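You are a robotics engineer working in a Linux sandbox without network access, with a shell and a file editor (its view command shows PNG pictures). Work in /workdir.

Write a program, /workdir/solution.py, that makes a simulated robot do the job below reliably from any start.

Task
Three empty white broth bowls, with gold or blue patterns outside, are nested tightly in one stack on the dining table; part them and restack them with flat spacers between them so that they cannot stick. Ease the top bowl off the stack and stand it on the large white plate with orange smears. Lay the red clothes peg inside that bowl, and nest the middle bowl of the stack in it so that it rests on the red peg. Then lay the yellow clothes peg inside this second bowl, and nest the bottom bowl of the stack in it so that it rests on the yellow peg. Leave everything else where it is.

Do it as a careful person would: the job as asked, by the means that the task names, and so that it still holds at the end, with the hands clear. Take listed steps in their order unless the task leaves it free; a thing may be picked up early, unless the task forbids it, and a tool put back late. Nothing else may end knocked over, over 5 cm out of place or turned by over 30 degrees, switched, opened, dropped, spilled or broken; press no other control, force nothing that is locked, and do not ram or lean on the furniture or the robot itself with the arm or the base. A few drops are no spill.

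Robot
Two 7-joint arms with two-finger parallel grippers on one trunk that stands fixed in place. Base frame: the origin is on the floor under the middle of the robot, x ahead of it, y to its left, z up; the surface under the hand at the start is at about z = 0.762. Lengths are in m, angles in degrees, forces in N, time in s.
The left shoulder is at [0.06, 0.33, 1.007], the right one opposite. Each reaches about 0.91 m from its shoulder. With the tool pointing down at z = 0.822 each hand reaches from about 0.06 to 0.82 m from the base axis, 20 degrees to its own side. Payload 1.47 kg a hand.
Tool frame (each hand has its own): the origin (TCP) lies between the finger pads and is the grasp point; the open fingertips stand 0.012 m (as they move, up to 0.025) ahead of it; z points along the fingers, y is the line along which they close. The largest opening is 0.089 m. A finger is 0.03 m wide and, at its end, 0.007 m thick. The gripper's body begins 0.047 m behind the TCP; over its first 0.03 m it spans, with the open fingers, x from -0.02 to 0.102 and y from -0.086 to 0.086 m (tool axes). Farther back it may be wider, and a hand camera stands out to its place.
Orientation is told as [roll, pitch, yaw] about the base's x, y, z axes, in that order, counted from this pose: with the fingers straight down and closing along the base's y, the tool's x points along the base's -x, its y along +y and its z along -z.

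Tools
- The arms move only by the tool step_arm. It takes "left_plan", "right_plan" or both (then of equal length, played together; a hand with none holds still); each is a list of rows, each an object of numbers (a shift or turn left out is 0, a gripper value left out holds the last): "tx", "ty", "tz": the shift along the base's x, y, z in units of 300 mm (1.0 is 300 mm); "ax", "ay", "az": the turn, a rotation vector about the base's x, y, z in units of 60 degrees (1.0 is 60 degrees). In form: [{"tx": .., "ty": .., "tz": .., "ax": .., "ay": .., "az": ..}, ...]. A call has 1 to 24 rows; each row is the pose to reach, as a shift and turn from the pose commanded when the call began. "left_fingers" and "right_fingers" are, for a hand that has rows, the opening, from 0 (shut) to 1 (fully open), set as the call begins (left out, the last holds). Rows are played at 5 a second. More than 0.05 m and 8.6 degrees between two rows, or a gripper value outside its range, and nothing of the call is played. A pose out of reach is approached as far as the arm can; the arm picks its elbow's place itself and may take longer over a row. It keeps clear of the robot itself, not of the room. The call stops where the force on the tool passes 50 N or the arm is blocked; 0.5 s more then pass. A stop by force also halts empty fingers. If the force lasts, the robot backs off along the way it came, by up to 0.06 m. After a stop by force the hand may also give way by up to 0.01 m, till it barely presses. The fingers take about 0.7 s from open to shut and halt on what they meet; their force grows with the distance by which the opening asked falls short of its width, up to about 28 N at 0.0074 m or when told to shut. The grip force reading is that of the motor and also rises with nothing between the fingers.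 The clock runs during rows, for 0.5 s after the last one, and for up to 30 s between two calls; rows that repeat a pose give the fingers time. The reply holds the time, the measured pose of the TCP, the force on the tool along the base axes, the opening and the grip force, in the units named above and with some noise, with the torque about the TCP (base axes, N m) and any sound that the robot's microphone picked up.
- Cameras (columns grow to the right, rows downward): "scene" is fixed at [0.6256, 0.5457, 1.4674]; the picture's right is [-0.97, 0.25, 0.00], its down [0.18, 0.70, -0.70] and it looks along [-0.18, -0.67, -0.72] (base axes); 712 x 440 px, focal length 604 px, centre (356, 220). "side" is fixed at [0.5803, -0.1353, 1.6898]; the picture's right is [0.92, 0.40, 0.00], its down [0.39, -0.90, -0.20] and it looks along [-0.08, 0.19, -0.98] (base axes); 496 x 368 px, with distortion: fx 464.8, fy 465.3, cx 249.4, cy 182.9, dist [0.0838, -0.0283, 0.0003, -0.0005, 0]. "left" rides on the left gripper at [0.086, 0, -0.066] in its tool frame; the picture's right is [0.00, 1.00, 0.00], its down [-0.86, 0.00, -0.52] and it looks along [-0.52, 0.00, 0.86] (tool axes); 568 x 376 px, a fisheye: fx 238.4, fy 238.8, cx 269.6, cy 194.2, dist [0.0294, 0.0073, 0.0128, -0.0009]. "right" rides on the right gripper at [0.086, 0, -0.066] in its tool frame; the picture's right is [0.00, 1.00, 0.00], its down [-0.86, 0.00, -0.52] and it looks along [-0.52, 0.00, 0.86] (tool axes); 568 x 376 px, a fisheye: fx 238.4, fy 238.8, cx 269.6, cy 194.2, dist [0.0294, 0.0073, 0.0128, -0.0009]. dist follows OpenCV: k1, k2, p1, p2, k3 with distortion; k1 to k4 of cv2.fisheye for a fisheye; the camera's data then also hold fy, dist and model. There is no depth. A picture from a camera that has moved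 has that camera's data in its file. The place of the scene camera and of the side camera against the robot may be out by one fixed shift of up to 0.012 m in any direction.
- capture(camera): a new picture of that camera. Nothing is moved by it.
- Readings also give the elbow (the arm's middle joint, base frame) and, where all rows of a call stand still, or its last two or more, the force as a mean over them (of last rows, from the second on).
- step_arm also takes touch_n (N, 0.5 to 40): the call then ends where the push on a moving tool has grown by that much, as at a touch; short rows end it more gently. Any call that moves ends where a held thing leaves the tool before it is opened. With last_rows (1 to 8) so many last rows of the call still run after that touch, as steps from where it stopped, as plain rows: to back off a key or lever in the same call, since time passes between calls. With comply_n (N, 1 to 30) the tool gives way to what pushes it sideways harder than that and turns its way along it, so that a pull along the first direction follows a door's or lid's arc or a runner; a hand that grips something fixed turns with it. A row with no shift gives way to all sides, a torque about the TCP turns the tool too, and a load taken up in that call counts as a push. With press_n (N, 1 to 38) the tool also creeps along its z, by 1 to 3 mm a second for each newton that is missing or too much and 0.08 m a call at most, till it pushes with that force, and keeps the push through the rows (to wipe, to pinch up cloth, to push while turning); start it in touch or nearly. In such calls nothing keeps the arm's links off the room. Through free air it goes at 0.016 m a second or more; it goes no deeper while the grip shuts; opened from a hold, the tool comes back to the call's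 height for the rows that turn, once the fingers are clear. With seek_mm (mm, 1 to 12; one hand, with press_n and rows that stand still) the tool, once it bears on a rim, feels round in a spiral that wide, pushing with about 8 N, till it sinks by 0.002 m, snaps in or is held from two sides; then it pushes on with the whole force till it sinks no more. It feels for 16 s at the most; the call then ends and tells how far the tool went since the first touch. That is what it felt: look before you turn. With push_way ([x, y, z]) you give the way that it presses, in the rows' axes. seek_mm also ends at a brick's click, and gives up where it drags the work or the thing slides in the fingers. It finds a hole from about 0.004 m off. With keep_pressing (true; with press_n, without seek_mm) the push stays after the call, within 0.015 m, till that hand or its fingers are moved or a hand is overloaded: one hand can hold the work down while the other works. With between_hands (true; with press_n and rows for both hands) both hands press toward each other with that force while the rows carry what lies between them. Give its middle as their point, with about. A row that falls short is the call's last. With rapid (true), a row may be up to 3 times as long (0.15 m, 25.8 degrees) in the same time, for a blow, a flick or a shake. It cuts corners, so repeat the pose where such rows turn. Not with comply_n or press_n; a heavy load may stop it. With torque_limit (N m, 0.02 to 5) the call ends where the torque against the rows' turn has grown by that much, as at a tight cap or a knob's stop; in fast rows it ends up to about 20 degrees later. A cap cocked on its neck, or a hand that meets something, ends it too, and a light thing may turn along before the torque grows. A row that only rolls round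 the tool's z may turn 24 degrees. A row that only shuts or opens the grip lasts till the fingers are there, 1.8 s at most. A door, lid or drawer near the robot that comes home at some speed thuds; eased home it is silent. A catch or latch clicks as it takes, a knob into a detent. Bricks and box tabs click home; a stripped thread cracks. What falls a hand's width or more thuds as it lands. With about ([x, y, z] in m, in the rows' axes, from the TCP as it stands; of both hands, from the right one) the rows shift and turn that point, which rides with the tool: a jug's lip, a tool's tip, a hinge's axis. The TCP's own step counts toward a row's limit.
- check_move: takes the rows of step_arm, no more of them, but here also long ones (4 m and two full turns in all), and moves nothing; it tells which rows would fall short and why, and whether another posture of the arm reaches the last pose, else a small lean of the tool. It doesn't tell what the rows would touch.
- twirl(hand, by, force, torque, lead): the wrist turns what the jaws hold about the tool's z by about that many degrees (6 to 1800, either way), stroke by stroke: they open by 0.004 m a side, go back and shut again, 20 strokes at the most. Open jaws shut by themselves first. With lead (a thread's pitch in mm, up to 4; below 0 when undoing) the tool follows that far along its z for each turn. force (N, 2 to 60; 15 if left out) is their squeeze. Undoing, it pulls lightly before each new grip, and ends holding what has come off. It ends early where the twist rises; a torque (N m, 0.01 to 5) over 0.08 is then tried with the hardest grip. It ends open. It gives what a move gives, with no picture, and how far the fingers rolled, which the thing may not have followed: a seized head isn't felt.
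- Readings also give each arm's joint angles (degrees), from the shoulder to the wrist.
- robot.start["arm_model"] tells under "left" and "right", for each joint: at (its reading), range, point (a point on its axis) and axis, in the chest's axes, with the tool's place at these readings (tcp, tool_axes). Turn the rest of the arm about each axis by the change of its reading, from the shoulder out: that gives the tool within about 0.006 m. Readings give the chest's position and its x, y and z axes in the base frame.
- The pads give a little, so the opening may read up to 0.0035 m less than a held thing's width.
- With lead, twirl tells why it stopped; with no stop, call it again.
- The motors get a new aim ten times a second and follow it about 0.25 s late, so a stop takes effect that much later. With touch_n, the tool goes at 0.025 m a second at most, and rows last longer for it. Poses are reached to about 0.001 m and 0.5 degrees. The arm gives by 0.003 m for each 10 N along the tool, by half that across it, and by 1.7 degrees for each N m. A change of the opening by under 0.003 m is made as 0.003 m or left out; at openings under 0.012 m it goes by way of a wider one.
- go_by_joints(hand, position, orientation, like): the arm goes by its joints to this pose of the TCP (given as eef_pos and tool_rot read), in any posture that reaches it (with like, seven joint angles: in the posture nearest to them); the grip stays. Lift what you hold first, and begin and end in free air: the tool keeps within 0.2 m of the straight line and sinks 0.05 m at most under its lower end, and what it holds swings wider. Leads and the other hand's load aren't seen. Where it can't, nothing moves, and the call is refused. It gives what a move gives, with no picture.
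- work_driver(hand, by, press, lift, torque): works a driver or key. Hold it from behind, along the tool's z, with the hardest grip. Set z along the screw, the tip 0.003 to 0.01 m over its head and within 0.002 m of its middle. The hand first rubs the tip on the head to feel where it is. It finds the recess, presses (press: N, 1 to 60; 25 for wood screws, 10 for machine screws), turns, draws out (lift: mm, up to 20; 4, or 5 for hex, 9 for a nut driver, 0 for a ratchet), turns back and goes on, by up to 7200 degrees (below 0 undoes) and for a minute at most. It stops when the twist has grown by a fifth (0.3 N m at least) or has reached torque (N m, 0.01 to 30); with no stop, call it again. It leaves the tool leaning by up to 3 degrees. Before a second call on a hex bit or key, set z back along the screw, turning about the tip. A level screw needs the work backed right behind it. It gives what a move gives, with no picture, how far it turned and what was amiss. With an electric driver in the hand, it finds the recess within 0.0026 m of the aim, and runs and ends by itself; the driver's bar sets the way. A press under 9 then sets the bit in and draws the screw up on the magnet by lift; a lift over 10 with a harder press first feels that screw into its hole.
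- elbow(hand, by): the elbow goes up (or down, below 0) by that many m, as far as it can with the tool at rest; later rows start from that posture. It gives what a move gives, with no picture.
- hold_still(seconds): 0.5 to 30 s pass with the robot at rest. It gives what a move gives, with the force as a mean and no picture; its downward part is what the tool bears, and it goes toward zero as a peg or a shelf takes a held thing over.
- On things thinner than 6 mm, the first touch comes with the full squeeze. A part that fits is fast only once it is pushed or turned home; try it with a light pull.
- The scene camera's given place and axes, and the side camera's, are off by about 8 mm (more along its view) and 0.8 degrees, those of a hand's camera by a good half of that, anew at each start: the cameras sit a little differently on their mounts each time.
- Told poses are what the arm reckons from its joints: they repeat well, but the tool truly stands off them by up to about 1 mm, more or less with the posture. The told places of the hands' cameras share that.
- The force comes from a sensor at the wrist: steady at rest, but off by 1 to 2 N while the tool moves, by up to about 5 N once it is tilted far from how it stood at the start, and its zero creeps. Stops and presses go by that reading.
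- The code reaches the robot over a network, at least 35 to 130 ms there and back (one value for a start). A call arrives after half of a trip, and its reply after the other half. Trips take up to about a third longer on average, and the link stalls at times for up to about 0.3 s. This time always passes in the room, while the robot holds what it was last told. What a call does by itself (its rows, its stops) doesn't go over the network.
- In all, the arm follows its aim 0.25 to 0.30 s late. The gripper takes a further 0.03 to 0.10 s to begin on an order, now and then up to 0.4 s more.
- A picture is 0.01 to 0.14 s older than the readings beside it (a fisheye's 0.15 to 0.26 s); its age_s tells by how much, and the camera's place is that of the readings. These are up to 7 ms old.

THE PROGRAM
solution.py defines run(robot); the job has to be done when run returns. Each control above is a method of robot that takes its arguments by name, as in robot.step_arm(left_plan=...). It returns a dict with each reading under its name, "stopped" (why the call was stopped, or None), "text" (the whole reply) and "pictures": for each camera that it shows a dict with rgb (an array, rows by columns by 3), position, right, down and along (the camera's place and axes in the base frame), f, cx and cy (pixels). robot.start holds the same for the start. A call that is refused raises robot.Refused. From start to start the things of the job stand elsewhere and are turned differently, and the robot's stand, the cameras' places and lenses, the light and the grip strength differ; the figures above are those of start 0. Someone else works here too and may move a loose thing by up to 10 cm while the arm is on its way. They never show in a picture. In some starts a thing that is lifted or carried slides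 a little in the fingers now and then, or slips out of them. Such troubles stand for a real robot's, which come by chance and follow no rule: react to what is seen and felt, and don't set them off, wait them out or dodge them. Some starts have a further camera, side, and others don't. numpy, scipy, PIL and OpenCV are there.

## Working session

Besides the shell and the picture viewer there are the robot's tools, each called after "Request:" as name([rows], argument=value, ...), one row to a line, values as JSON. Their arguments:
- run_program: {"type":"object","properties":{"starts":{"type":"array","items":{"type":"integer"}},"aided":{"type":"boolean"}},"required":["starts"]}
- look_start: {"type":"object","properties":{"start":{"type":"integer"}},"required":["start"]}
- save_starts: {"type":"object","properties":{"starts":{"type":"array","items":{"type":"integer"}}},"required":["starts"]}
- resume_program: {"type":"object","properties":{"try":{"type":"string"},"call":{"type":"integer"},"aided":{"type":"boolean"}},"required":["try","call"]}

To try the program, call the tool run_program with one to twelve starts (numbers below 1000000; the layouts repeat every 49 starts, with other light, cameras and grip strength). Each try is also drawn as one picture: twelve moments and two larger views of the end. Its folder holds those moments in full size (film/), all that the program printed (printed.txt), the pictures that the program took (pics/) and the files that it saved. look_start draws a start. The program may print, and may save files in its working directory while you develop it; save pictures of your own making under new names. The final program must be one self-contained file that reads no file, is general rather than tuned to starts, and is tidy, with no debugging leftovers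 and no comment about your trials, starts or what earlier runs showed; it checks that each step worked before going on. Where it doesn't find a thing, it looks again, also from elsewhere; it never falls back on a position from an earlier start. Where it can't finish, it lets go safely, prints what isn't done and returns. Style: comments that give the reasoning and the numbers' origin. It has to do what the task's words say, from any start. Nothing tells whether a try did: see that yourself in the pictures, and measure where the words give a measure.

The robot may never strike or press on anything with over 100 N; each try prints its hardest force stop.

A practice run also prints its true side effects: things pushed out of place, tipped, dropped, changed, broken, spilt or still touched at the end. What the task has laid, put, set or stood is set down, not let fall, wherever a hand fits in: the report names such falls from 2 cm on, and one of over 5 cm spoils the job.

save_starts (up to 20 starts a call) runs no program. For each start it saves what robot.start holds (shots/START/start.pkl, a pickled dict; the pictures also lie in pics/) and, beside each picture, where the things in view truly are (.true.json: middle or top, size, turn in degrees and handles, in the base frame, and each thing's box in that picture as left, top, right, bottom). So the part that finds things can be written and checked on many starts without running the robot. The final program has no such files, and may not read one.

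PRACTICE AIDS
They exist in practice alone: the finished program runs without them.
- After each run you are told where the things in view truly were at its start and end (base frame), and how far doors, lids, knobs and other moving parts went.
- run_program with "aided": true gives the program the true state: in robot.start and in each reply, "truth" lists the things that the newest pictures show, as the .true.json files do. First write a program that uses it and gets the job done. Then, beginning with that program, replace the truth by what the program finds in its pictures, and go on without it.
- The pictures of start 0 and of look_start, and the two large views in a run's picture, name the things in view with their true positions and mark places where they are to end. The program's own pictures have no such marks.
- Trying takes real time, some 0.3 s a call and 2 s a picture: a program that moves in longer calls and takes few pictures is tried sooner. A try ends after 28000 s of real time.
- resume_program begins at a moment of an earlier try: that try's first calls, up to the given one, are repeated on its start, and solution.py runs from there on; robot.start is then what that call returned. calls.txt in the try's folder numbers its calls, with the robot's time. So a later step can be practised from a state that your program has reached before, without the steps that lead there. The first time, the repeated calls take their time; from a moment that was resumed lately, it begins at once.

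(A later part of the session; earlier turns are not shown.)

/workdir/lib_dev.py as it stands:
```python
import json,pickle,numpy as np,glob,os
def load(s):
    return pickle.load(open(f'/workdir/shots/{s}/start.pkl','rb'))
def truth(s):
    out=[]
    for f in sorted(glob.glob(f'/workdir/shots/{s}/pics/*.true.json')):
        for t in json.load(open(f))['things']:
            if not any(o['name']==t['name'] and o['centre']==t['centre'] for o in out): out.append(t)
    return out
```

View /tmp/m0.png

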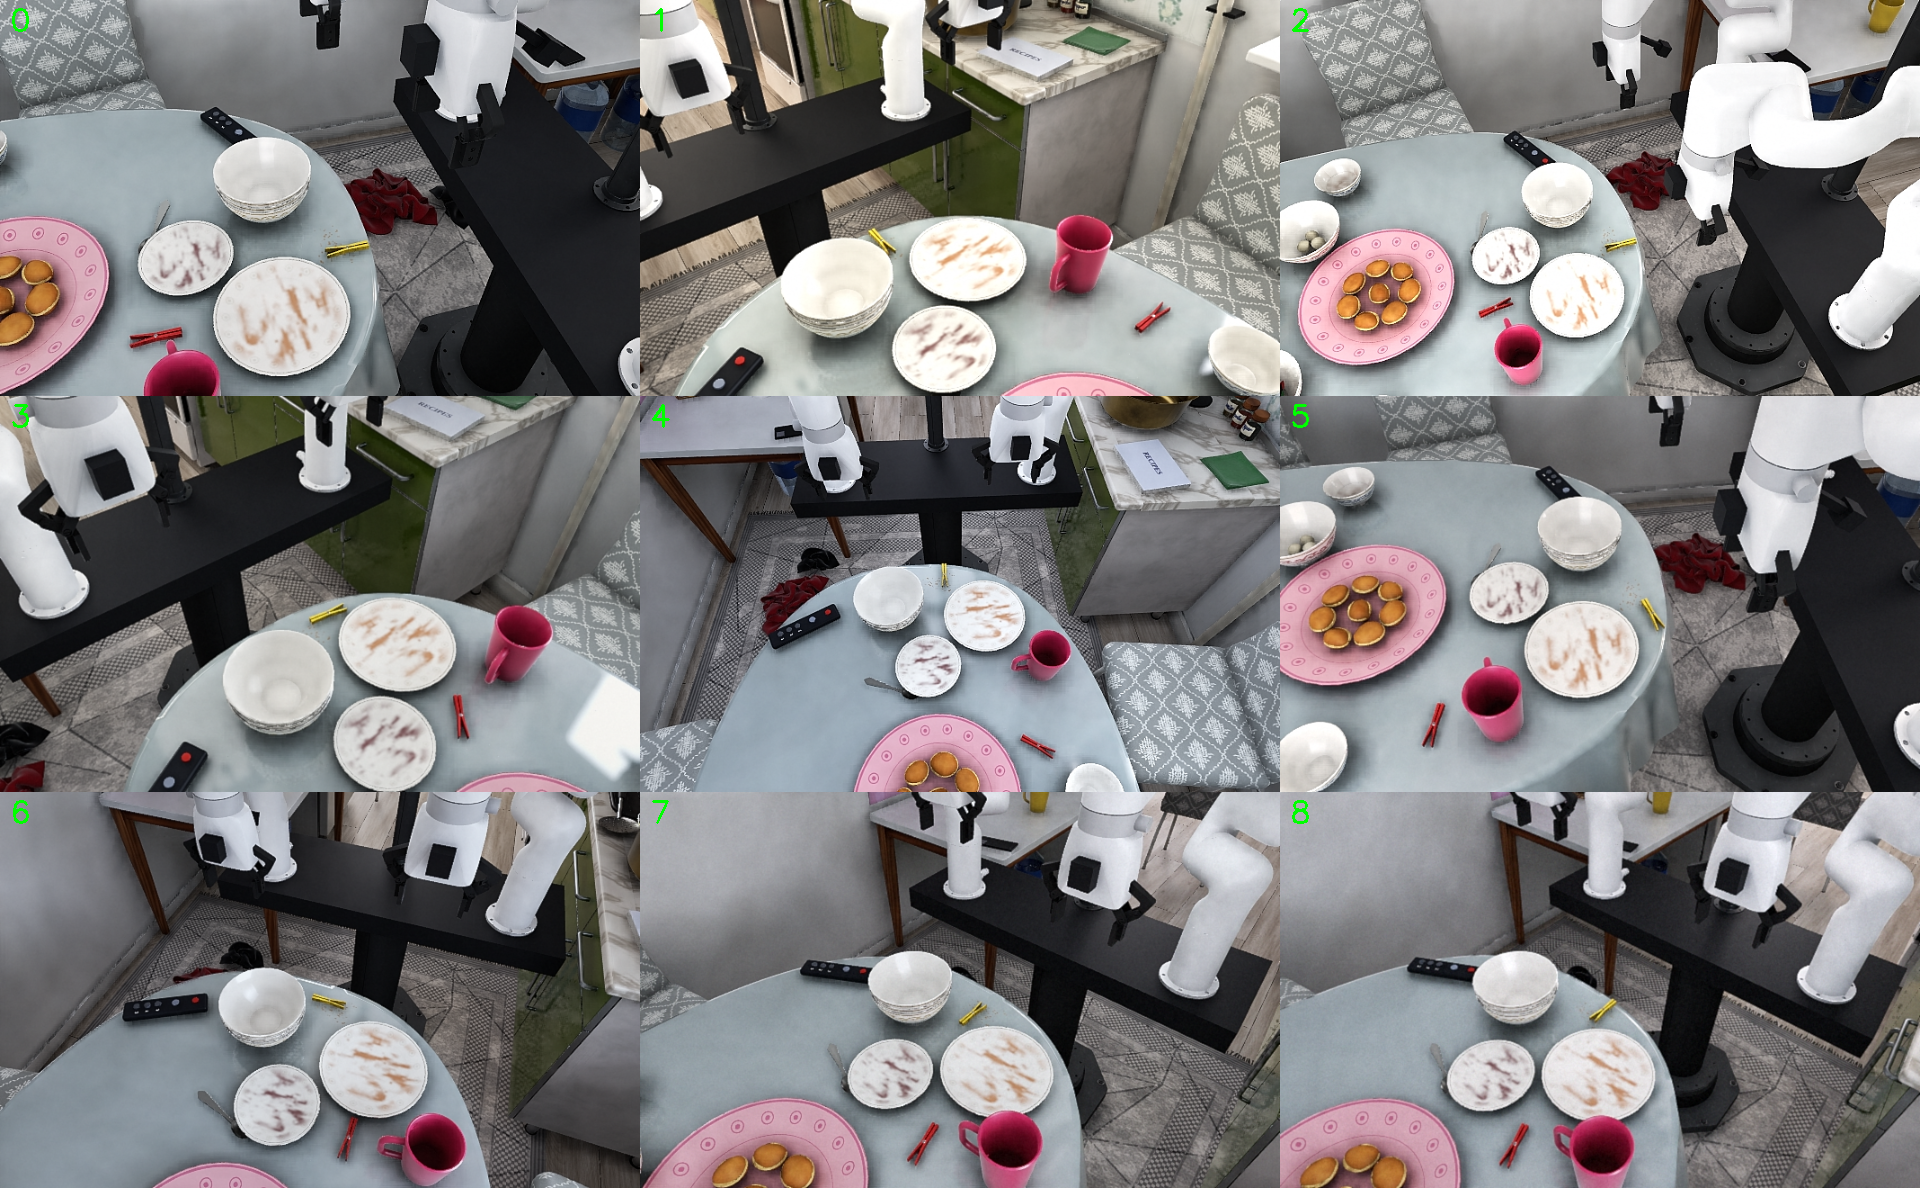

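View /tmp/m2.png

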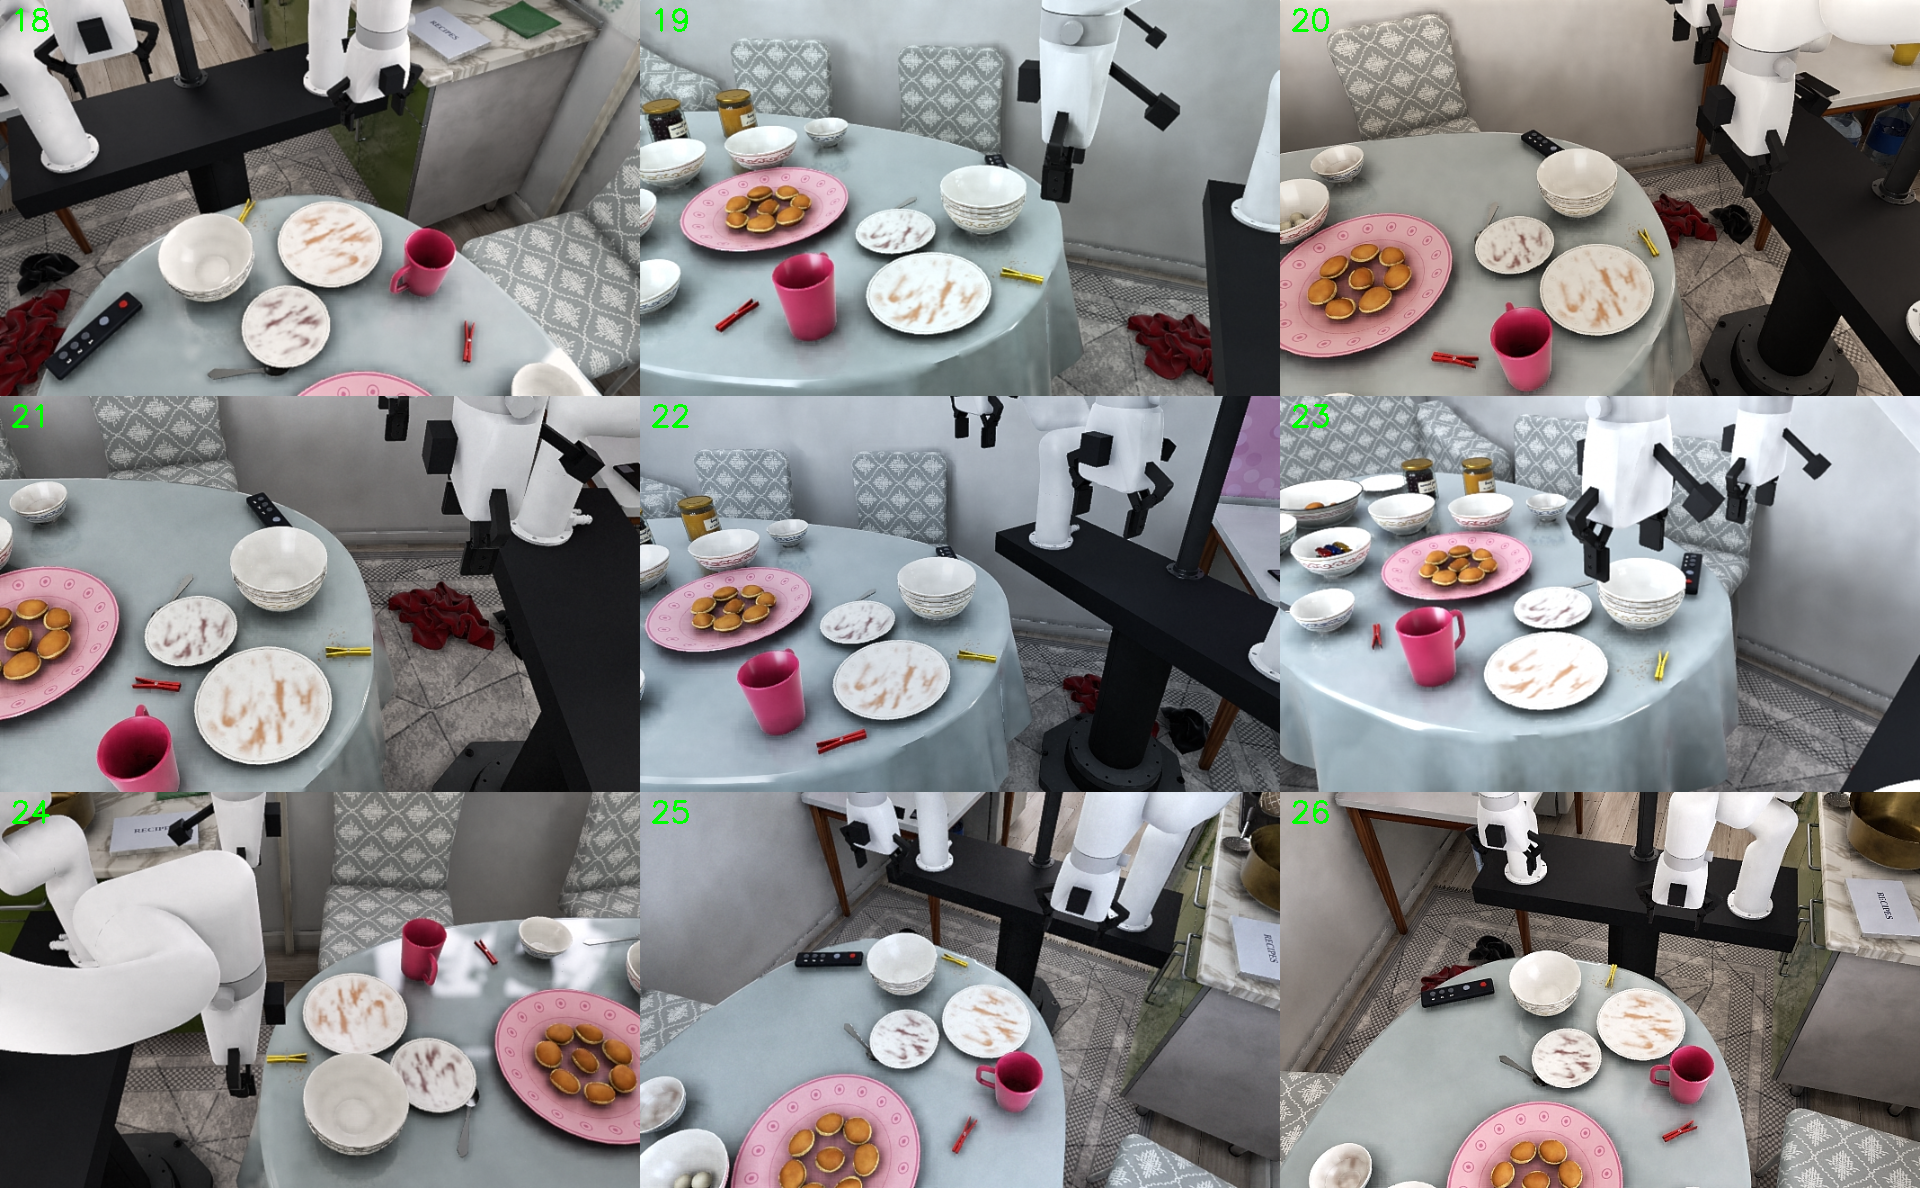

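```bash
cd /workdir; python3 -c "
from lib_dev import *
import cv2
ims=[]
for s,box in [(0,(220,140,360,260)),(1,(140,250,300,390)),(3,(230,245,390,390))]:
    im=load(s)['pictures']['scene']['rgb'][box[1]:box[3],box[0]:box[2],::-1]
    ims.append(cv2.resize(im,(600,540),interpolation=cv2.INTER_CUBIC))
ims2=[]
for s,box in [(0,(130,340,220,410)),(1,(520,320,610,390)),(3,(330,210,400,270))]:
    im=load(s)['pictures']['scene']['rgb'][box[1]:box[3],box[0]:box[2],::-1]
    ims2.append(cv2.resize(im,(600,470),interpolation=cv2.INTER_CUBIC))
cv2.imwrite('/tmp/a.png',np.vstack([np.hstack(ims),np.hstack(ims2)]))
"
```

```text
(no output)
```

View /tmp/a.png

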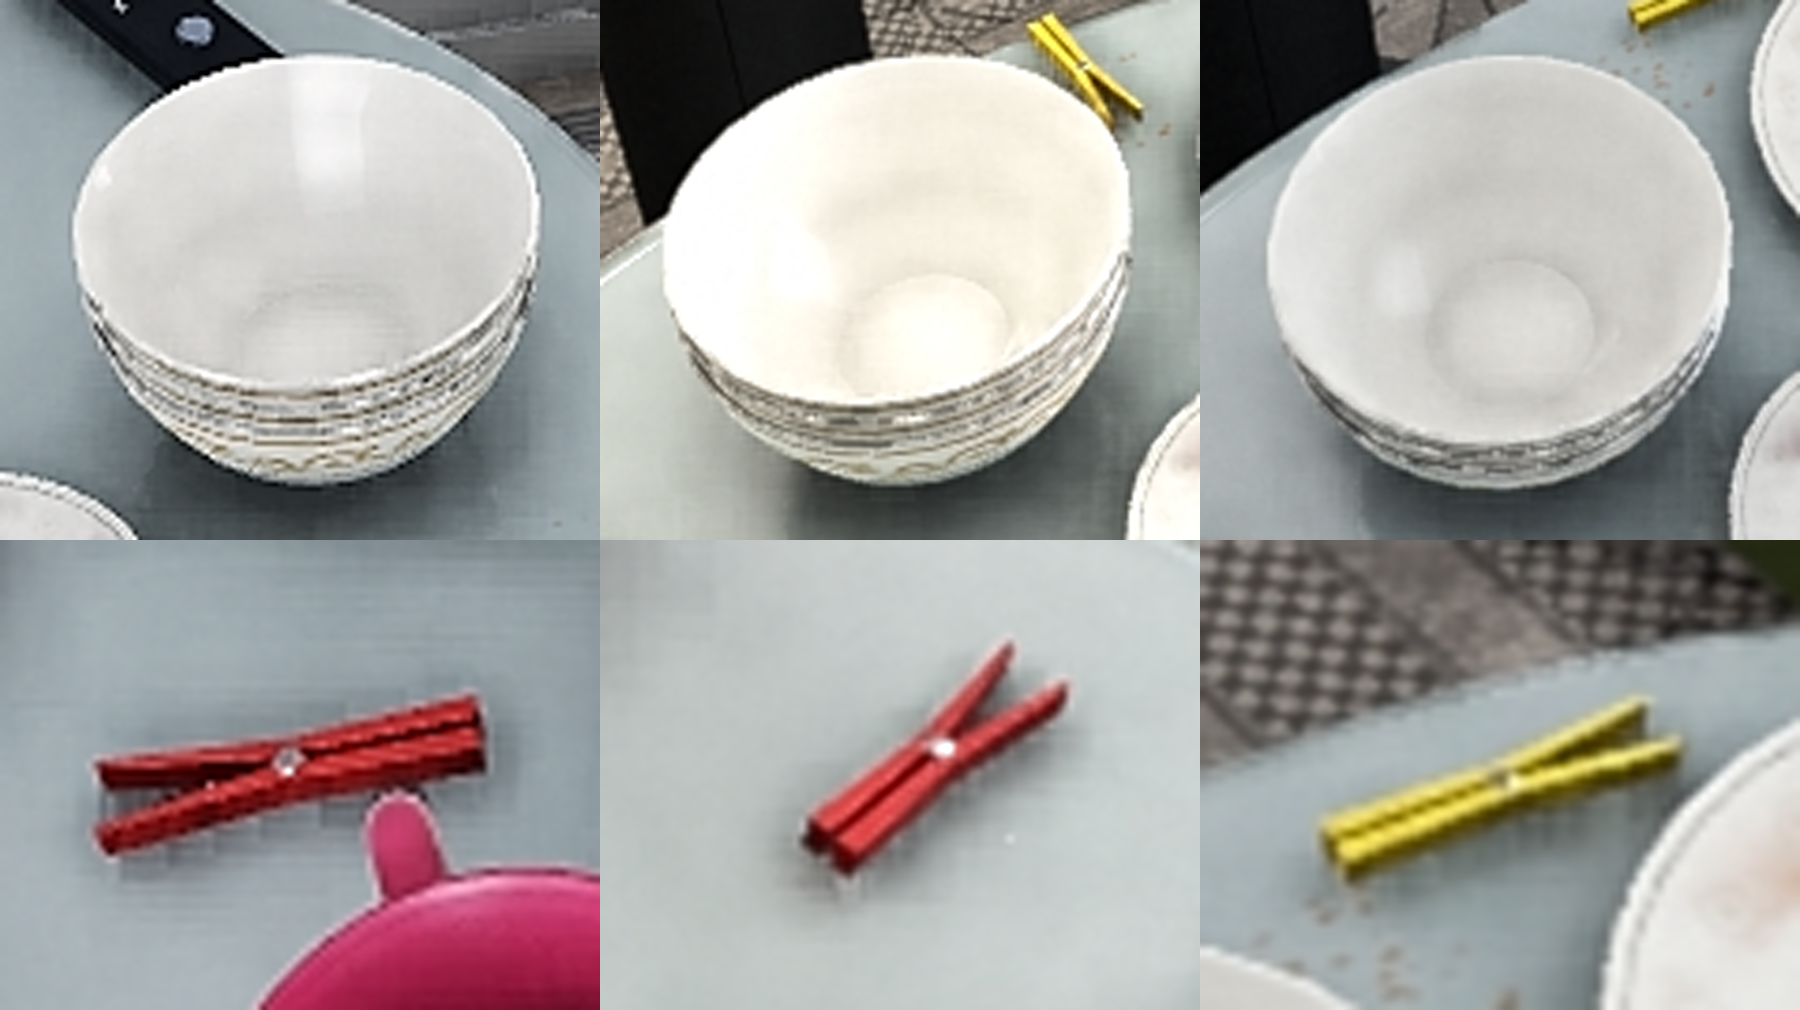

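Request:
save_starts(starts=[40,41,42,43,44,45,46,47,48])

```text
shots/40: start.pkl, pics/000_scene.true.json, pics/000_right.true.json, pics/000_left.true.json, pics/000_side.true.json
shots/41: start.pkl, pics/000_scene.true.json, pics/000_right.true.json, pics/000_left.true.json, pics/000_side.true.json
shots/42: start.pkl, pics/000_scene.true.json, pics/000_right.true.json, pics/000_left.true.json, pics/000_side.true.json
shots/43: start.pkl, pics/000_scene.true.json, pics/000_right.true.json, pics/000_left.true.json, pics/000_side.true.json
shots/44: start.pkl, pics/000_scene.true.json, pics/000_right.true.json, pics/000_left.true.json, pics/000_side.true.json
shots/45: start.pkl, pics/000_scene.true.json, pics/000_right.true.json, pics/000_left.true.json, pics/000_side.true.json
shots/46: start.pkl, pics/000_scene.true.json, pics/000_right.true.json, pics/000_left.true.json, pics/000_side.true.json
shots/47: start.pkl, pics/000_scene.true.json, pics/000_right.true.json, pics/000_left.true.json, pics/000_side.true.json
shots/48: start.pkl, pics/000_scene.true.json, pics/000_right.true.json, pics/000_left.true.json, pics/000_side.true.json
```

```bash
cd /workdir; mkdir -p dev; cat > dev/base.py <<'E'
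import numpy as np, cv2, pickle, time
from scipy.spatial.transform import Rotation as Rot
R0=np.diag([-1.,1.,-1.])
def rpy2R(r): return Rot.from_euler('xyz',r,degrees=True).as_matrix()@R0
def R2rpy(R): return Rot.from_matrix(R@R0).as_euler('xyz',degrees=True)
class Bot:
    def __init__(s,robot):
        s.r=robot; s.last=robot.start; s.n=0; s.log=[]
    def pose(s,h):
        return np.array(s.last[h+'_eef_pos'],float), rpy2R(s.last[h+'_tool_rot'])
    def rows(s,h,p,R,n,hold=0):
        p0,Rc=s.pose(h)
        d=np.zeros(3) if p is None else np.asarray(p)-p0
        w=np.zeros(3) if R is None else Rot.from_matrix(R@Rc.T).as_rotvec(degrees=True)
        out=[]
        for k in list(range(1,n+1))+[n]*hold:
            a=k/n
            out.append(dict(zip(('tx','ty','tz','ax','ay','az'),map(float,np.r_[a*d/0.3,a*w/60]))))
        return out
    def need(s,h,p,R,step,astep=8):
        p0,Rc=s.pose(h)
        d=0 if p is None else np.linalg.norm(np.asarray(p)-p0)
        w=0 if R is None else np.degrees(Rot.from_matrix(R@Rc.T).magnitude())
        return max(1,int(np.ceil(max(d/step,w/astep))))
    def move(s,h,p=None,R=None,step=0.04,astep=8,fingers=None,hold=0,tag='',**kw):
        n=min(24-hold,s.need(h,p,R,step,astep))
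        a={h+'_plan':s.rows(h,p,R,n,hold)}
        if fingers is not None: a[h+'_fingers']=float(fingers)
        s.last=s.r.step_arm(**a,**kw)
        s.show(h,tag); return s.last
    def move2(s,goals,step=0.04,astep=8,fingers=None,hold=0,tag='',**kw):
        n=min(24-hold,max(s.need(h,p,R,step,astep) for h,(p,R) in goals.items()))
        a={h+'_plan':s.rows(h,p,R,n,hold) for h,(p,R) in goals.items()}
        if fingers is not None:
            for h in goals: a[h+'_fingers']=float(fingers)
        s.last=s.r.step_arm(**a,**kw)
        for h in goals: s.show(h,tag)
        return s.last
    def joints(s,h,p,R,like=None,tag=''):
        kw={} if like is None else dict(like=list(map(float,like)))
        s.last=s.r.go_by_joints(hand=h,position=list(map(float,p)),orientation=list(map(float,R2rpy(R))),**kw)
        s.show(h,tag)
    def still(s,h,t=0.5,tag=''):
        s.last=s.r.hold_still(seconds=t); s.show(h,tag); return s.last
    def show(s,h,tag=''):
        L=s.last
        print(f"{tag:10s} t={L['t']:.1f} {h[0]} p={L[h+'_eef_pos']} r={L[h+'_tool_rot']} F={L[h+'_wrist_force']} T={L[h+'_wrist_torque']} w={L[h+'_width']} g={L[h+'_grasp_force']} stop={L['stopped']} pics={list(L.get('pictures',{}))}", [l for l in L['text'].split('\n') if 'sound' in l.lower()])
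    def cap(s,c,tag=''):
        o=s.r.capture(camera=c)
        s.n+=1
        with open(f'cap_{s.n:02d}_{c}_{tag}.pkl','wb') as f: pickle.dump(o,f)
        if 'truth' in o: s.truth=o['truth']
        return o
    def tr(s,o=None,names=('broth bowl','clothes peg','plate')):
        o=o or s.last
        T=o.get('truth',[])
        if isinstance(T,dict): T=T.get('things',T)
        for t in T:
            if t['name'] in names: print('      ',t['name'],t['centre'],t['yaw'],t['tilt'],t['foot_top_z'])
E
cat > dev/e1.py <<'E'
def run(robot):
    b=Bot(robot)
    print(robot.start['truth'] if 'truth' in robot.start else None)
    print([a for a in dir(robot) if not a.startswith('_')])
    o=b.move('right',[0.66,-0.24,0.9],R0); print(o['text']); print(o.keys())
    for f in (1,0.75,0.5,0.3,0.15,0.0):
        b.move('right',[0.68,-0.25,0.795],R0,fingers=f,hold=3)
        o=b.move('right',[0.68,-0.25,0.765],R0,step=0.002,touch_n=2,tag=f'touch{f}')
        b.still('right')
    print(o['text'])
    b.move('right',[0.68,-0.25,0.95],R0,fingers=1)
    o=b.cap('right'); print(o.keys()); print(o['text'])
    print(robot.check_move(left_plan=[dict(tx=1.8,tz=-1)]))
    b.move('right',[0.43,-0.3,1.0],R0,fingers=1)
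    # side views of stack by left hand
    b.move('left',[0.5,0.0,0.95],R0); b.cap('left')
    b.move('left',[0.56,-0.12,0.92],R0); b.cap('left')
    b.move('left',[0.46,-0.12,0.92],R0); b.cap('left')
    b.move('left',[0.40,-0.12,0.82],rpy2R([0,-30,0])); b.cap('left'); b.cap('right');b.cap('scene')
E
cat dev/base.py dev/e1.py > solution.py
```

```text
(no output)
```

Request:
run_program(starts=[0], aided=true)

```text
start 0: the program ran to its end; ended at 41 s after 33 calls; force stops 0; side effects: none; picture: runs/004_start0/film.png
truly, at the start (base frame, m): broth bowl middle [0.54, -0.12, 0.821], turned -90.0 degrees; plate middle [0.56, 0.105, 0.771], turned -90.0 degrees; clothes peg middle [0.742, 0.092, 0.766], turned -92.0 degrees; broth bowl middle [0.54, -0.12, 0.81], turned -90.0 degrees; clothes peg middle [0.43, 0.01, 0.766], turned -90.0 degrees; broth bowl middle [0.54, -0.12, 0.798], turned -90.0 degrees; remote power button middle [0.536, -0.28, 0.781], slid to -0.0 (shut 0.0, open 0.002); remote channel button middle [0.555, -0.316, 0.781], slid to -0.0 (shut 0.0, open 0.002); remote number one button middle [0.57, -0.348, 0.781], slid to -0.0 (shut 0.0, open 0.002); remote control middle [0.565, -0.335, 0.77], turned 28.0 degrees; remote number two button middle [0.58, -0.367, 0.781], slid to -0.0 (shut 0.0, open 0.002); remote number three button middle [0.589, -0.386, 0.781], slid to -0.0 (shut 0.0, open 0.002); saucer middle [0.685, -0.035, 0.771], turned -90.0 degrees; teaspoon middle [0.73, -0.119, 0.765], turned -20.0 degrees; mug middle [0.703, 0.207, 0.815], turned -80.0 degrees
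truly, at the end (base frame, m): broth bowl middle [0.54, -0.12, 0.821], turned -90.0 degrees; plate middle [0.56, 0.105, 0.771], turned -90.0 degrees; clothes peg middle [0.742, 0.092, 0.766], turned -92.0 degrees; broth bowl middle [0.54, -0.12, 0.81], turned -90.0 degrees; clothes peg middle [0.43, 0.01, 0.766], turned -90.0 degrees; broth bowl middle [0.54, -0.12, 0.798], turned -90.0 degrees; remote power button middle [0.536, -0.28, 0.781], slid to -0.0 (shut 0.0, open 0.002); remote channel button middle [0.555, -0.316, 0.781], slid to -0.0 (shut 0.0, open 0.002); remote number one button middle [0.57, -0.348, 0.781], slid to -0.0 (shut 0.0, open 0.002); remote control middle [0.565, -0.335, 0.77], turned 28.0 degrees; remote number two button middle [0.58, -0.367, 0.781], slid to -0.0 (shut 0.0, open 0.002); remote number three button middle [0.589, -0.386, 0.781], slid to -0.0 (shut 0.0, open 0.002); saucer middle [0.685, -0.035, 0.771], turned -90.0 degrees; teaspoon middle [0.73, -0.119, 0.765], turned -20.0 degrees
truly, parts that move: remote power button slides from 0 (shut) to 2 (open) mm: -0 at the start, -0 to -0 on the way, -0 at the end; remote channel button slides from 0 (shut) to 2 (open) mm: -0 at the start, -0 to -0 on the way, -0 at the end; remote number one button slides from 0 (shut) to 2 (open) mm: -0 at the start, -0 to -0 on the way, -0 at the end; remote number two button slides from 0 (shut) to 2 (open) mm: -0 at the start, -0 to -0 on the way, -0 at the end; remote number three button slides from 0 (shut) to 2 (open) mm: -0 at the start, -0 to -0 on the way, -0 at the end
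e': [0.54, -0.12, 0.798], 'size': [0.16, 0.152, 0.073], 'yaw': -90.0, 'tilt': 0, 'foot_top_z': [0.762, 0.835]}, {'name': 'remote channel button', 'centre': [0.555, -0.316, 0.781], 'handles': [[0.555, -0.316, 0.783]], 'moves': 'slides', 'axis': [0.0, 0.0, -1.0], 'now': -0.0, 'shut_open': [0.0, 0.002]}, {'name': 'remote power button', 'centre': [0.536, -0.28, 0.781], 'handles': [[0.536, -0.28, 0.783]], 'moves': 'slides', 'axis': [0.0, 0.0, -1.0], 'now': -0.0, 'shut_open': [0.0, 0.002]}, {'name': 'remote number one button', 'centre': [0.57, -0.348, 0.781], 'handles': [[0.57, -0.348, 0.783]], 'moves': 'slides', 'axis': [0.0, 0.0, -1.0], 'now': -0.0, 'shut_open': [0.0, 0.002]}, {'name': 'remote number two button', 'centre': [0.58, -0.367, 0.781], 'handles': [[0.58, -0.367, 0.783]], 'moves': 'slides', 'axis': [0.0, 0.0, -1.0], 'now': -0.0, 'shut_open': [0.0, 0.002]}, {'name': 'remote control', 'centre': [0.565, -0.335, 0.77], 'size': [0.044, 0.17, 0.017], 'yaw': 28.0, 'tilt': 0, 'foot_top_z': [0.762, 0.779]}, {'name': 'remote number three button', 'centre': [0.589, -0.386, 0.781], 'handles': [[0.589, -0.386, 0.783]], 'moves': 'slides', 'axis': [0.0, 0.0, -1.0], 'now': -0.0, 'shut_open': [0.0, 0.002]}, {'name': 'teaspoon', 'centre': [0.73, -0.119, 0.765], 'size': [0.028, 0.133, 0.007], 'yaw': -20.0, 'tilt': 0, 'foot_top_z': [0.762, 0.769]}, {'name': 'saucer', 'centre': [0.685, -0.035, 0.771], 'size': [0.15, 0.143, 0.019], 'yaw': -90.0, 'tilt': 0, 'foot_top_z': [0.762, 0.781]}, {'name': 'baursak', 'centre': [0.91, -0.06, 0.78], 'size': [0.049, 0.039, 0.029], 'yaw': -51.0, 'tilt': 0, 'foot_top_z': [0.766, 0.795]}, {'name': 'baursak', 'centre': [0.96, -0.084, 0.78], 'size': [0.049, 0.039, 0.029], 'yaw': 0.0, 'tilt': 0, 'foot_top_z': [0.766, 0.795]}], 'pictures': {}}
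           t=33.5 r p=[0.4301, -0.2995, 1.0009] r=[0.0, -0.1, -0.2] F=[0.2, 0.0, 0.1] T=[0.0, 0.02, 0.01] w=0.0888 g=0.1 stop=None pics=[] []
           t=36.0 l p=[0.4999, 0.0001, 0.9506] r=[0.0, -0.1, -0.1] F=[0.1, -0.1, 0.5] T=[0.02, 0.01, 0.0] w=0.0888 g=0.2 stop=None pics=[] []
           t=37.8 l p=[0.5598, -0.1193, 0.9192] r=[0.1, 0.1, -0.1] F=[0.0, -0.1, 0.1] T=[0.02, -0.01, -0.01] w=0.0888 g=0.0 stop=None pics=[] []
           t=39.7 l p=[0.4616, -0.1203, 0.9198] r=[-0.2, 0.0, 0.3] F=[0.0, -0.1, 0.2] T=[0.02, 0.0, 0.0] w=0.0888 g=0.0 stop=None pics=[] []
           t=41.3 l p=[0.3988, -0.1211, 0.8204] r=[0.2, -30.0, -0.3] F=[1.0, -0.1, 0.4] T=[0.0, 0.17, 0.0] w=0.0888 g=0.0 stop=None pics=[] []
```

```bash
cd /workdir; ls runs/004_start0 runs/004_start0/pics; tail -n +2 runs/004_start0/printed.txt | cut -c1-600; cat runs/004_start0/calls.txt | cut -c1-200 | head -12
```

```text
runs/004_start0:
calls.txt
cap_01_right_.pkl
cap_02_left_.pkl
cap_03_left_.pkl
cap_04_left_.pkl
cap_05_left_.pkl
cap_06_right_.pkl
cap_07_scene_.pkl
film
film.png
pics
printed.txt
solution.py

runs/004_start0/pics:
000_left.json
000_left.png
000_right.json
000_right.png
000_scene.json
000_scene.png
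000_side.json
000_side.png
026_right.json
026_right.png
031_left.json
031_left.png
033_left.json
033_left.png
035_left.json
035_left.png
038_left.json
038_left.png
039_right.json
039_right.png
040_scene.json
040_scene.png
['Refused', 'start']
           t=2.2 r p=[0.6603, -0.2398, 0.9005] r=[0.1, 0.1, 0.2] F=[0.0, 0.4, 0.4] T=[-0.06, -0.01, 0.0] w=0.0888 g=0.0 stop=None pics=[] []
t: 2.2
left_eef_pos: [0.3703, 0.1276, 1.0976]
left_tool_rot: [0.0, -0.1, -0.1]
left_wrist_force: [0.0, 0.1, 0.1]
left_wrist_torque: [0.0, 0.01, 0.01]
left_width: 0.0888
left_grasp_force: 0.1
left_joint angles: [60.9, -22.6, -21.8, 115.9, -8.3, 85.2, -138.8]
left_elbow: [0.0441, 0.399, 1.2959]
right_eef_pos: [0.6603, -0.2398, 0.9005]
right_tool_rot: [0.1, 0.1, 0.2]
right_wrist_force: [0.0, 0.4, 0.4]
right_wrist_torque: [-0.06, -0.01, 0.0]
right_width: 0.0888
right_grasp_force: 0.0
right_joint angles: [17.2, 30.3, -11.2, 87.2, 6.4, 63.2, -175.5]
right_elbow: [0.2469, -0.2831, 1.2342]
right joints allow a turn about the tool's z of: [360.0, 0.0]
chest position: [0.0, -0.0001, 1.007]
chest axes: [[1.0, 0.0, 0.0], [0.0, 1.0, -0.0001], [0.0, 0.0001, 1.0]]
dict_keys(['stopped', 'text', 't', 'left_eef_pos', 'left_tool_rot', 'left_wrist_force', 'left_wrist_torque', 'left_width', 'left_grasp_force', 'left_joint angles', 'left_elbow', 'right_eef_pos', 'right_tool_rot', 'right_wrist_force', 'right_wrist_torque', 'right_width', 'right_grasp_force', 'right_joint angles', 'right_elbow', "right joints allow a turn about the tool's z of", 'chest position', 'chest axes', 'truth', 'pictures'])
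           t=4.0 r p=[0.6795, -0.2506, 0.7949] r=[-0.1, -0.1, -0.4] F=[-0.1, -0.2, -0.1] T=[0.01, -0.02, 0.0] w=0.0888 g=0.1 stop=None pics=[] []
touch1     t=7.0 r p=[0.6797, -0.2498, 0.774] r=[-0.1, -0.1, 0.2] F=[-0.1, -0.3, 0.5] T=[0.03, 0.0, 0.01] w=0.0888 g=0.7 stop=stopped in row 12 (right hand): the force on the tool changed by as much as was asked; the commanded pose now lies on the row's line, as far along as the tool got pics=[] []
           t=8.1 r p=[0.6797, -0.2497, 0.774] r=[-0.1, -0.1, 0.2] F=[-0.2, -0.1, 0.4] T=[0.0, -0.01, 0.02] w=0.0888 g=0.4 stop=None pics=[] []
           t=9.4 r p=[0.6803, -0.2501, 0.7949] r=[0.0, 0.2, -0.3] F=[0.2, 0.1, 0.0] T=[-0.03, 0.03, 0.0] w=0.0668 g=0.0 stop=None pics=[] []
touch0.75  t=11.7 r p=[0.6805, -0.2502, 0.7812] r=[0.0, 0.3, -0.1] F=[0.1, -0.1, 0.3] T=[-0.01, 0.01, 0.0] w=0.0668 g=0.4 stop=stopped in row 9 (right hand): the force on the tool changed by as much as was asked; the commanded pose now lies on the row's line, as far along as the tool got pics=[] []
           t=12.7 r p=[0.6805, -0.2501, 0.7812] r=[0.0, 0.3, -0.1] F=[0.1, -0.1, 0.0] T=[-0.02, 0.01, 0.0] w=0.0668 g=0.0 stop=None pics=[] []
           t=14.1 r p=[0.6797, -0.2505, 0.795] r=[-0.1, -0.2, -0.1] F=[0.1, 0.1, -0.2] T=[-0.02, 0.0, -0.01] w=0.044 g=0.0 stop=None pics=[] []
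touch0.5   t=16.0 r p=[0.68, -0.2495, 0.7855] r=[-0.1, -0.2, -0.1] F=[0.2, -0.2, 0.3] T=[0.01, 0.03, 0.01] w=0.044 g=0.2 stop=stopped in row 7 (right hand): the force on the tool changed by as much as was asked; the commanded pose now lies on the row's line, as far along as the tool got pics=[] []
           t=17.1 r p=[0.68, -0.2494, 0.7855] r=[-0.1, -0.2, -0.1] F=[0.0, 0.0, 0.0] T=[-0.01, 0.02, 0.01] w=0.044 g=0.1 stop=None pics=[] []
           t=18.4 r p=[0.6793, -0.25, 0.7947] r=[0.5, 0.0, 0.3] F=[0.0, -0.1, -0.1] T=[0.0, -0.01, -0.01] w=0.0268 g=0.1 stop=None pics=[] []
touch0.3   t=20.2 r p=[0.6797, -0.2508, 0.7866] r=[0.1, 0.1, 0.3] F=[0.2, -0.3, 0.1] T=[-0.01, 0.01, 0.01] w=0.0268 g=0.3 stop=stopped in row 6 (right hand): the force on the tool changed by as much as was asked; the commanded pose now lies on the row's line, as far along as the tool got pics=[] []
           t=21.2 r p=[0.6797, -0.2506, 0.7866] r=[0.2, 0.1, 0.3] F=[0.0, -0.1, 0.0] T=[-0.01, 0.01, 0.0] w=0.0268 g=0.0 stop=None pics=[] []
           t=22.6 r p=[0.6806, -0.2499, 0.7951] r=[0.0, -0.3, -0.2] F=[0.1, -0.1, -0.1] T=[0.01, 0.02, 0.0] w=0.0128 g=0.0 stop=None pics=[] []
touch0.15  t=24.4 r p=[0.6803, -0.2496, 0.787] r=[0.0, -0.3, -0.2] F=[-0.3, 0.1, 0.2] T=[-0.04, -0.03, -0.01] w=0.0128 g=0.1 stop=stopped in row 6 (right hand): the force on the tool changed by as much as was asked; the commanded pose now lies on the row's line, as far along as the tool got pics=[] []
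           t=25.4 r p=[0.6803, -0.2497, 0.787] r=[0.0, -0.3, -0.2] F=[-0.2, 0.1, 0.0] T=[-0.03, -0.03, -0.01] w=0.0128 g=0.1 stop=None pics=[] []
           t=26.9 r p=[0.6801, -0.2497, 0.7948] r=[-0.3, 0.3, 0.3] F=[-0.2, -0.3, -0.2] T=[0.02, -0.03, 0.0] w=0.0 g=22.6 stop=None pics=[] []
touch0.0   t=28.7 r p=[0.6799, -0.2508, 0.7861] r=[0.1, 0.2, 0.3] F=[-0.3, 0.1, 0.2] T=[-0.02, -0.03, 0.0] w=0.0 g=22.6 stop=stopped in row 6 (right hand): the force on the tool changed by as much as was asked; the commanded pose now lies on the row's line, as far along as the tool got pics=[] []
           t=29.8 r p=[0.6801, -0.2508, 0.7861] r=[0.1, 0.2, 0.3] F=[-0.2, 0.1, 0.0] T=[-0.03, -0.02, 0.0] w=0.0 g=22.5 stop=None pics=[] []
t: 28.7
left_eef_pos: [0.3704, 0.1275, 1.0976]
left_tool_rot: [0.0, -0.1, -0.1]
left_wrist_force: [0.2, -0.1, 0.3]
left_wrist_torque: [0.03, 0.02, 0.0]
left_width: 0.0888
left_grasp_force: 0.1
left_joint angles: [60.9, -22.6, -21.8, 115.9, -8.3, 85.2, -138.8]
left_elbow: [0.044, 0.398, 1.2959]
right_eef_pos: [0.6799, -0.2508, 0.7861]
right_tool_rot: [0.1, 0.2, 0.3]
right_wrist_force: [-0.3, 0.1, 0.2]
right_wrist_torque: [-0.02, -0.03, 0.0]
right_width: 0.0
right_grasp_force: 22.6
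right_joint angles: [4.7, 42.1, 3.2, 87.1, -2.5, 51.1, -171.6]
right_elbow: [0.2939, -0.3081, 1.1891]
right joints allow a turn about the tool's z of: [360.0, -30.0]
chest position: [0.0, -0.0002, 1.007]
chest axes: [[1.0, 0.0, 0.0], [0.0, 1.0, 0.0], [0.0, 0.0, 1.0]]
stopped in row 6 (right hand): the force on the tool changed by as much as was asked; the commanded pose now lies on the row's line, as far along as the tool got
           t=31.3 r p=[0.6794, -0.2497, 0.9493] r=[0.0, 0.0, -0.2] F=[-0.1, -0.1, -0.7] T=[0.0, -0.01, 0.0] w=0.0888 g=0.2 stop=None pics=[] []
dict_keys(['stopped', 'text', 'taken', 'truth', 'pictures'])
taken
{'stopped': None, 'text': 'left hand would fall short: row 1 (row 1: the arm is stretched; short by 0.191 m and 0.0 degrees; no clear posture reaches the last pose from here)', 'left hand would fall short': 'row 1 (row 1: the arm is stretched; short by 0.191 m and 0.0 degrees; no clear posture reaches the last pose from here)', 'truth': [{'name': 'broth bowl', 'centre': [0.54, -0.12, 0.821], 'size': [0.16, 0.152, 0.073], 'yaw': -90.0, 'tilt': 0, 'foot_top_z': [0.784, 0.857]}, {'name': 'plate', 'centre': [0.56, 0.105, 0.771], 'size': [0.2, 0.19, 0.019], 'yaw': -90.0, 'tilt': 0, 'foot_top_z': [0
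           t=33.5 r p=[0.4301, -0.2995, 1.0009] r=[0.0, -0.1, -0.2] F=[0.2, 0.0, 0.1] T=[0.0, 0.02, 0.01] w=0.0888 g=0.1 stop=None pics=[] []
           t=36.0 l p=[0.4999, 0.0001, 0.9506] r=[0.0, -0.1, -0.1] F=[0.1, -0.1, 0.5] T=[0.02, 0.01, 0.0] w=0.0888 g=0.2 stop=None pics=[] []
           t=37.8 l p=[0.5598, -0.1193, 0.9192] r=[0.1, 0.1, -0.1] F=[0.0, -0.1, 0.1] T=[0.02, -0.01, -0.01] w=0.0888 g=0.0 stop=None pics=[] []
           t=39.7 l p=[0.4616, -0.1203, 0.9198] r=[-0.2, 0.0, 0.3] F=[0.0, -0.1, 0.2] T=[0.02, 0.0, 0.0] w=0.0888 g=0.0 stop=None pics=[] []
           t=41.3 l p=[0.3988, -0.1211, 0.8204] r=[0.2, -30.0, -0.3] F=[1.0, -0.1, 0.4] T=[0.0, 0.17, 0.0] w=0.0888 g=0.0 stop=None pics=[] []
1 2.2 s step_arm
2 4.0 s step_arm
3 7.0 s step_arm
4 8.1 s hold_still
5 9.4 s step_arm
6 11.7 s step_arm
7 12.7 s hold_still
8 14.1 s step_arm
9 16.0 s step_arm
10 17.1 s hold_still
11 18.4 s step_arm
12 20.2 s step_arm
```

View /workdir/runs/004_start0/film.png

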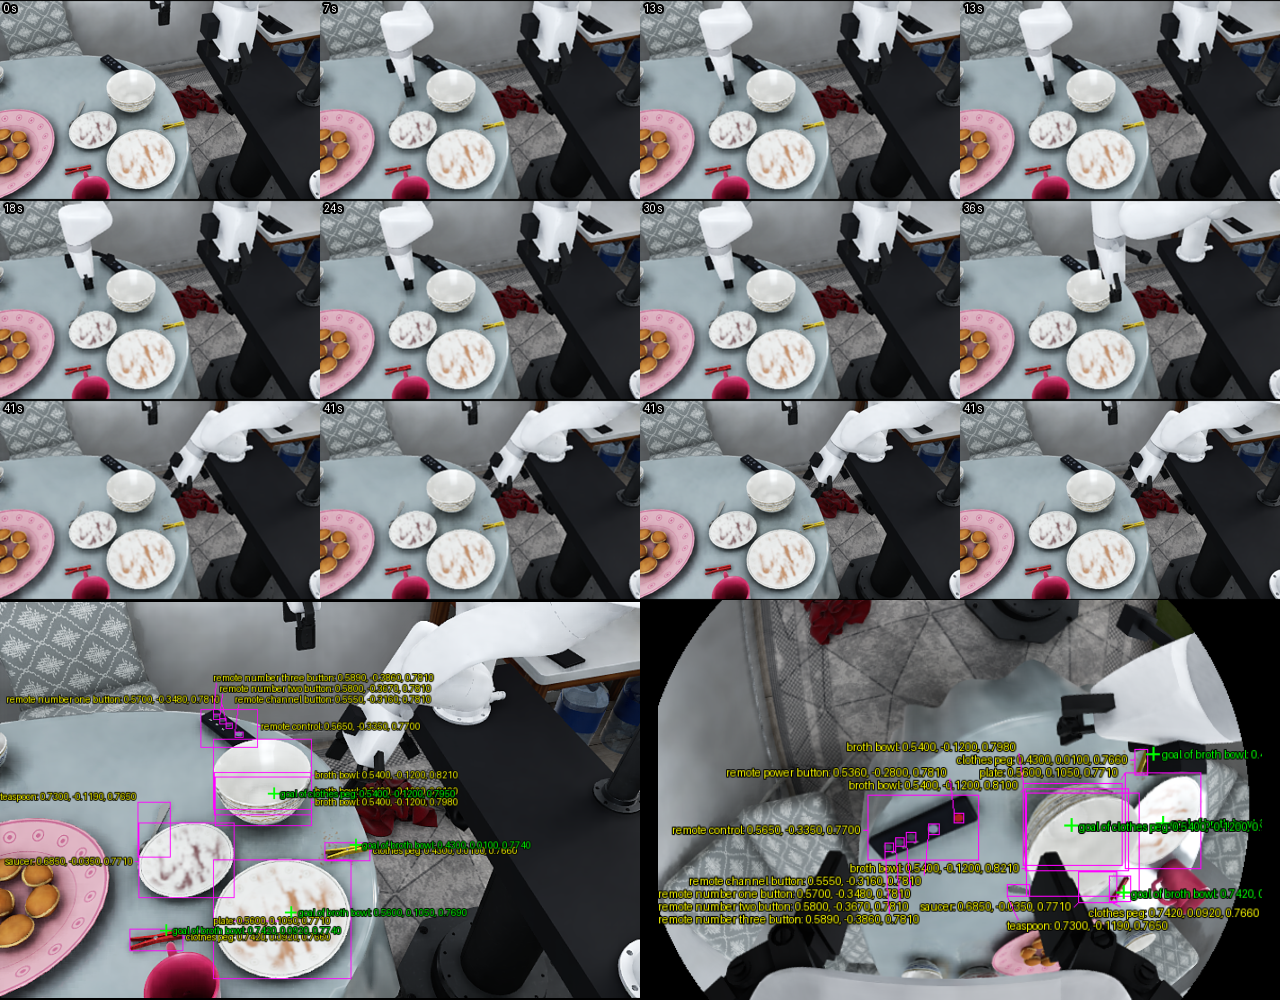

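```bash
cd /workdir; python3 -c "
import cv2,numpy as np
f=['031_left','033_left','035_left','038_left']
ims=[cv2.resize(cv2.imread(f'runs/004_start0/pics/{x}.png'),None,fx=1.6,fy=1.6,interpolation=cv2.INTER_CUBIC) for x in f]
cv2.imwrite('/tmp/a.png',np.vstack([np.hstack(ims[:2]),np.hstack(ims[2:])]))
"; python3 -c "
from lib_dev import *
for s in range(40,49):
    st=load(s); T=truth(s)
    print(s,list(st['pictures']),[(t['name'][:5],t['centre'][:2],t['yaw']) for t in T if t['name'] in('plate','clothes peg','mug')],[t['centre'] for t in T if t['name']=='broth bowl'][:1])
names={}
for s in range(49):
    for t in truth(s): names.setdefault(t['name'],[]).append(s)
print({k:len(v) for k,v in names.items()})
"
```

```text
40 ['scene', 'right', 'left', 'side'] [('plate', [0.61, 0.105], -90.0), ('cloth', [0.918, 0.247], 72.0), ('cloth', [0.474, -0.06], 32.0), ('mug', [0.753, 0.207], -80.0)] [[0.59, -0.12, 0.821]]
41 ['scene', 'right', 'left', 'side'] [('plate', [0.56, 0.105], -90.0), ('cloth', [0.624, 0.272], 11.0), ('cloth', [0.429, -0.057], 163.0), ('mug', [0.703, 0.207], -80.0)] [[0.54, -0.12, 0.821]]
42 ['scene', 'right', 'left', 'side'] [('plate', [0.61, 0.105], -90.0), ('cloth', [0.75, 0.1], -90.0), ('cloth', [0.491, 0.062], 178.0), ('mug', [0.753, 0.207], -80.0)] [[0.59, -0.12, 0.821]]
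43 ['scene', 'right', 'left', 'side'] [('plate', [0.61, 0.105], -90.0), ('cloth', [0.88, 0.187], 38.0), ('cloth', [0.471, -0.051], 148.0), ('mug', [0.753, 0.207], -80.0)] [[0.59, -0.12, 0.821]]
44 ['scene', 'right', 'left', 'side'] [('plate', [0.56, 0.105], -90.0), ('cloth', [0.856, 0.231], 164.0), ('cloth', [0.43, 0.01], -90.0), ('mug', [0.703, 0.207], -80.0)] [[0.54, -0.12, 0.821]]
45 ['scene', 'right', 'left', 'side'] [('plate', [0.61, 0.105], -90.0), ('cloth', [0.756, 0.08], -62.0), ('cloth', [0.482, -0.035], -180.0), ('mug', [0.753, 0.207], -80.0)] [[0.59, -0.12, 0.821]]
46 ['scene', 'right', 'left', 'side'] [('plate', [0.61, 0.105], -90.0), ('cloth', [0.854, 0.19], -9.0), ('cloth', [0.483, 0.043], -172.0), ('mug', [0.753, 0.207], -80.0)] [[0.59, -0.12, 0.821]]
47 ['scene', 'right', 'left', 'side'] [('plate', [0.41, 0.105], -90.0), ('cloth', [0.688, 0.172], -87.0), ('cloth', [0.28, 0.01], -90.0), ('mug', [0.553, 0.207], -80.0)] [[0.39, -0.12, 0.821]]
48 ['scene', 'right', 'left', 'side'] [('plate', [0.61, 0.105], -90.0), ('cloth', [0.76, 0.11], -100.0), ('cloth', [0.48, 0.01], -90.0), ('mug', [0.753, 0.207], -80.0)] [[0.59, -0.12, 0.821]]
{'broth bowl': 147, 'plate': 49, 'clothes peg': 98, 'remote power button': 46, 'remote channel button': 49, 'remote number one button': 44, 'remote control': 48, 'remote number two button': 42, 'remote number three button': 40, 'saucer': 38, 'teaspoon': 24, 'mug': 45}
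```

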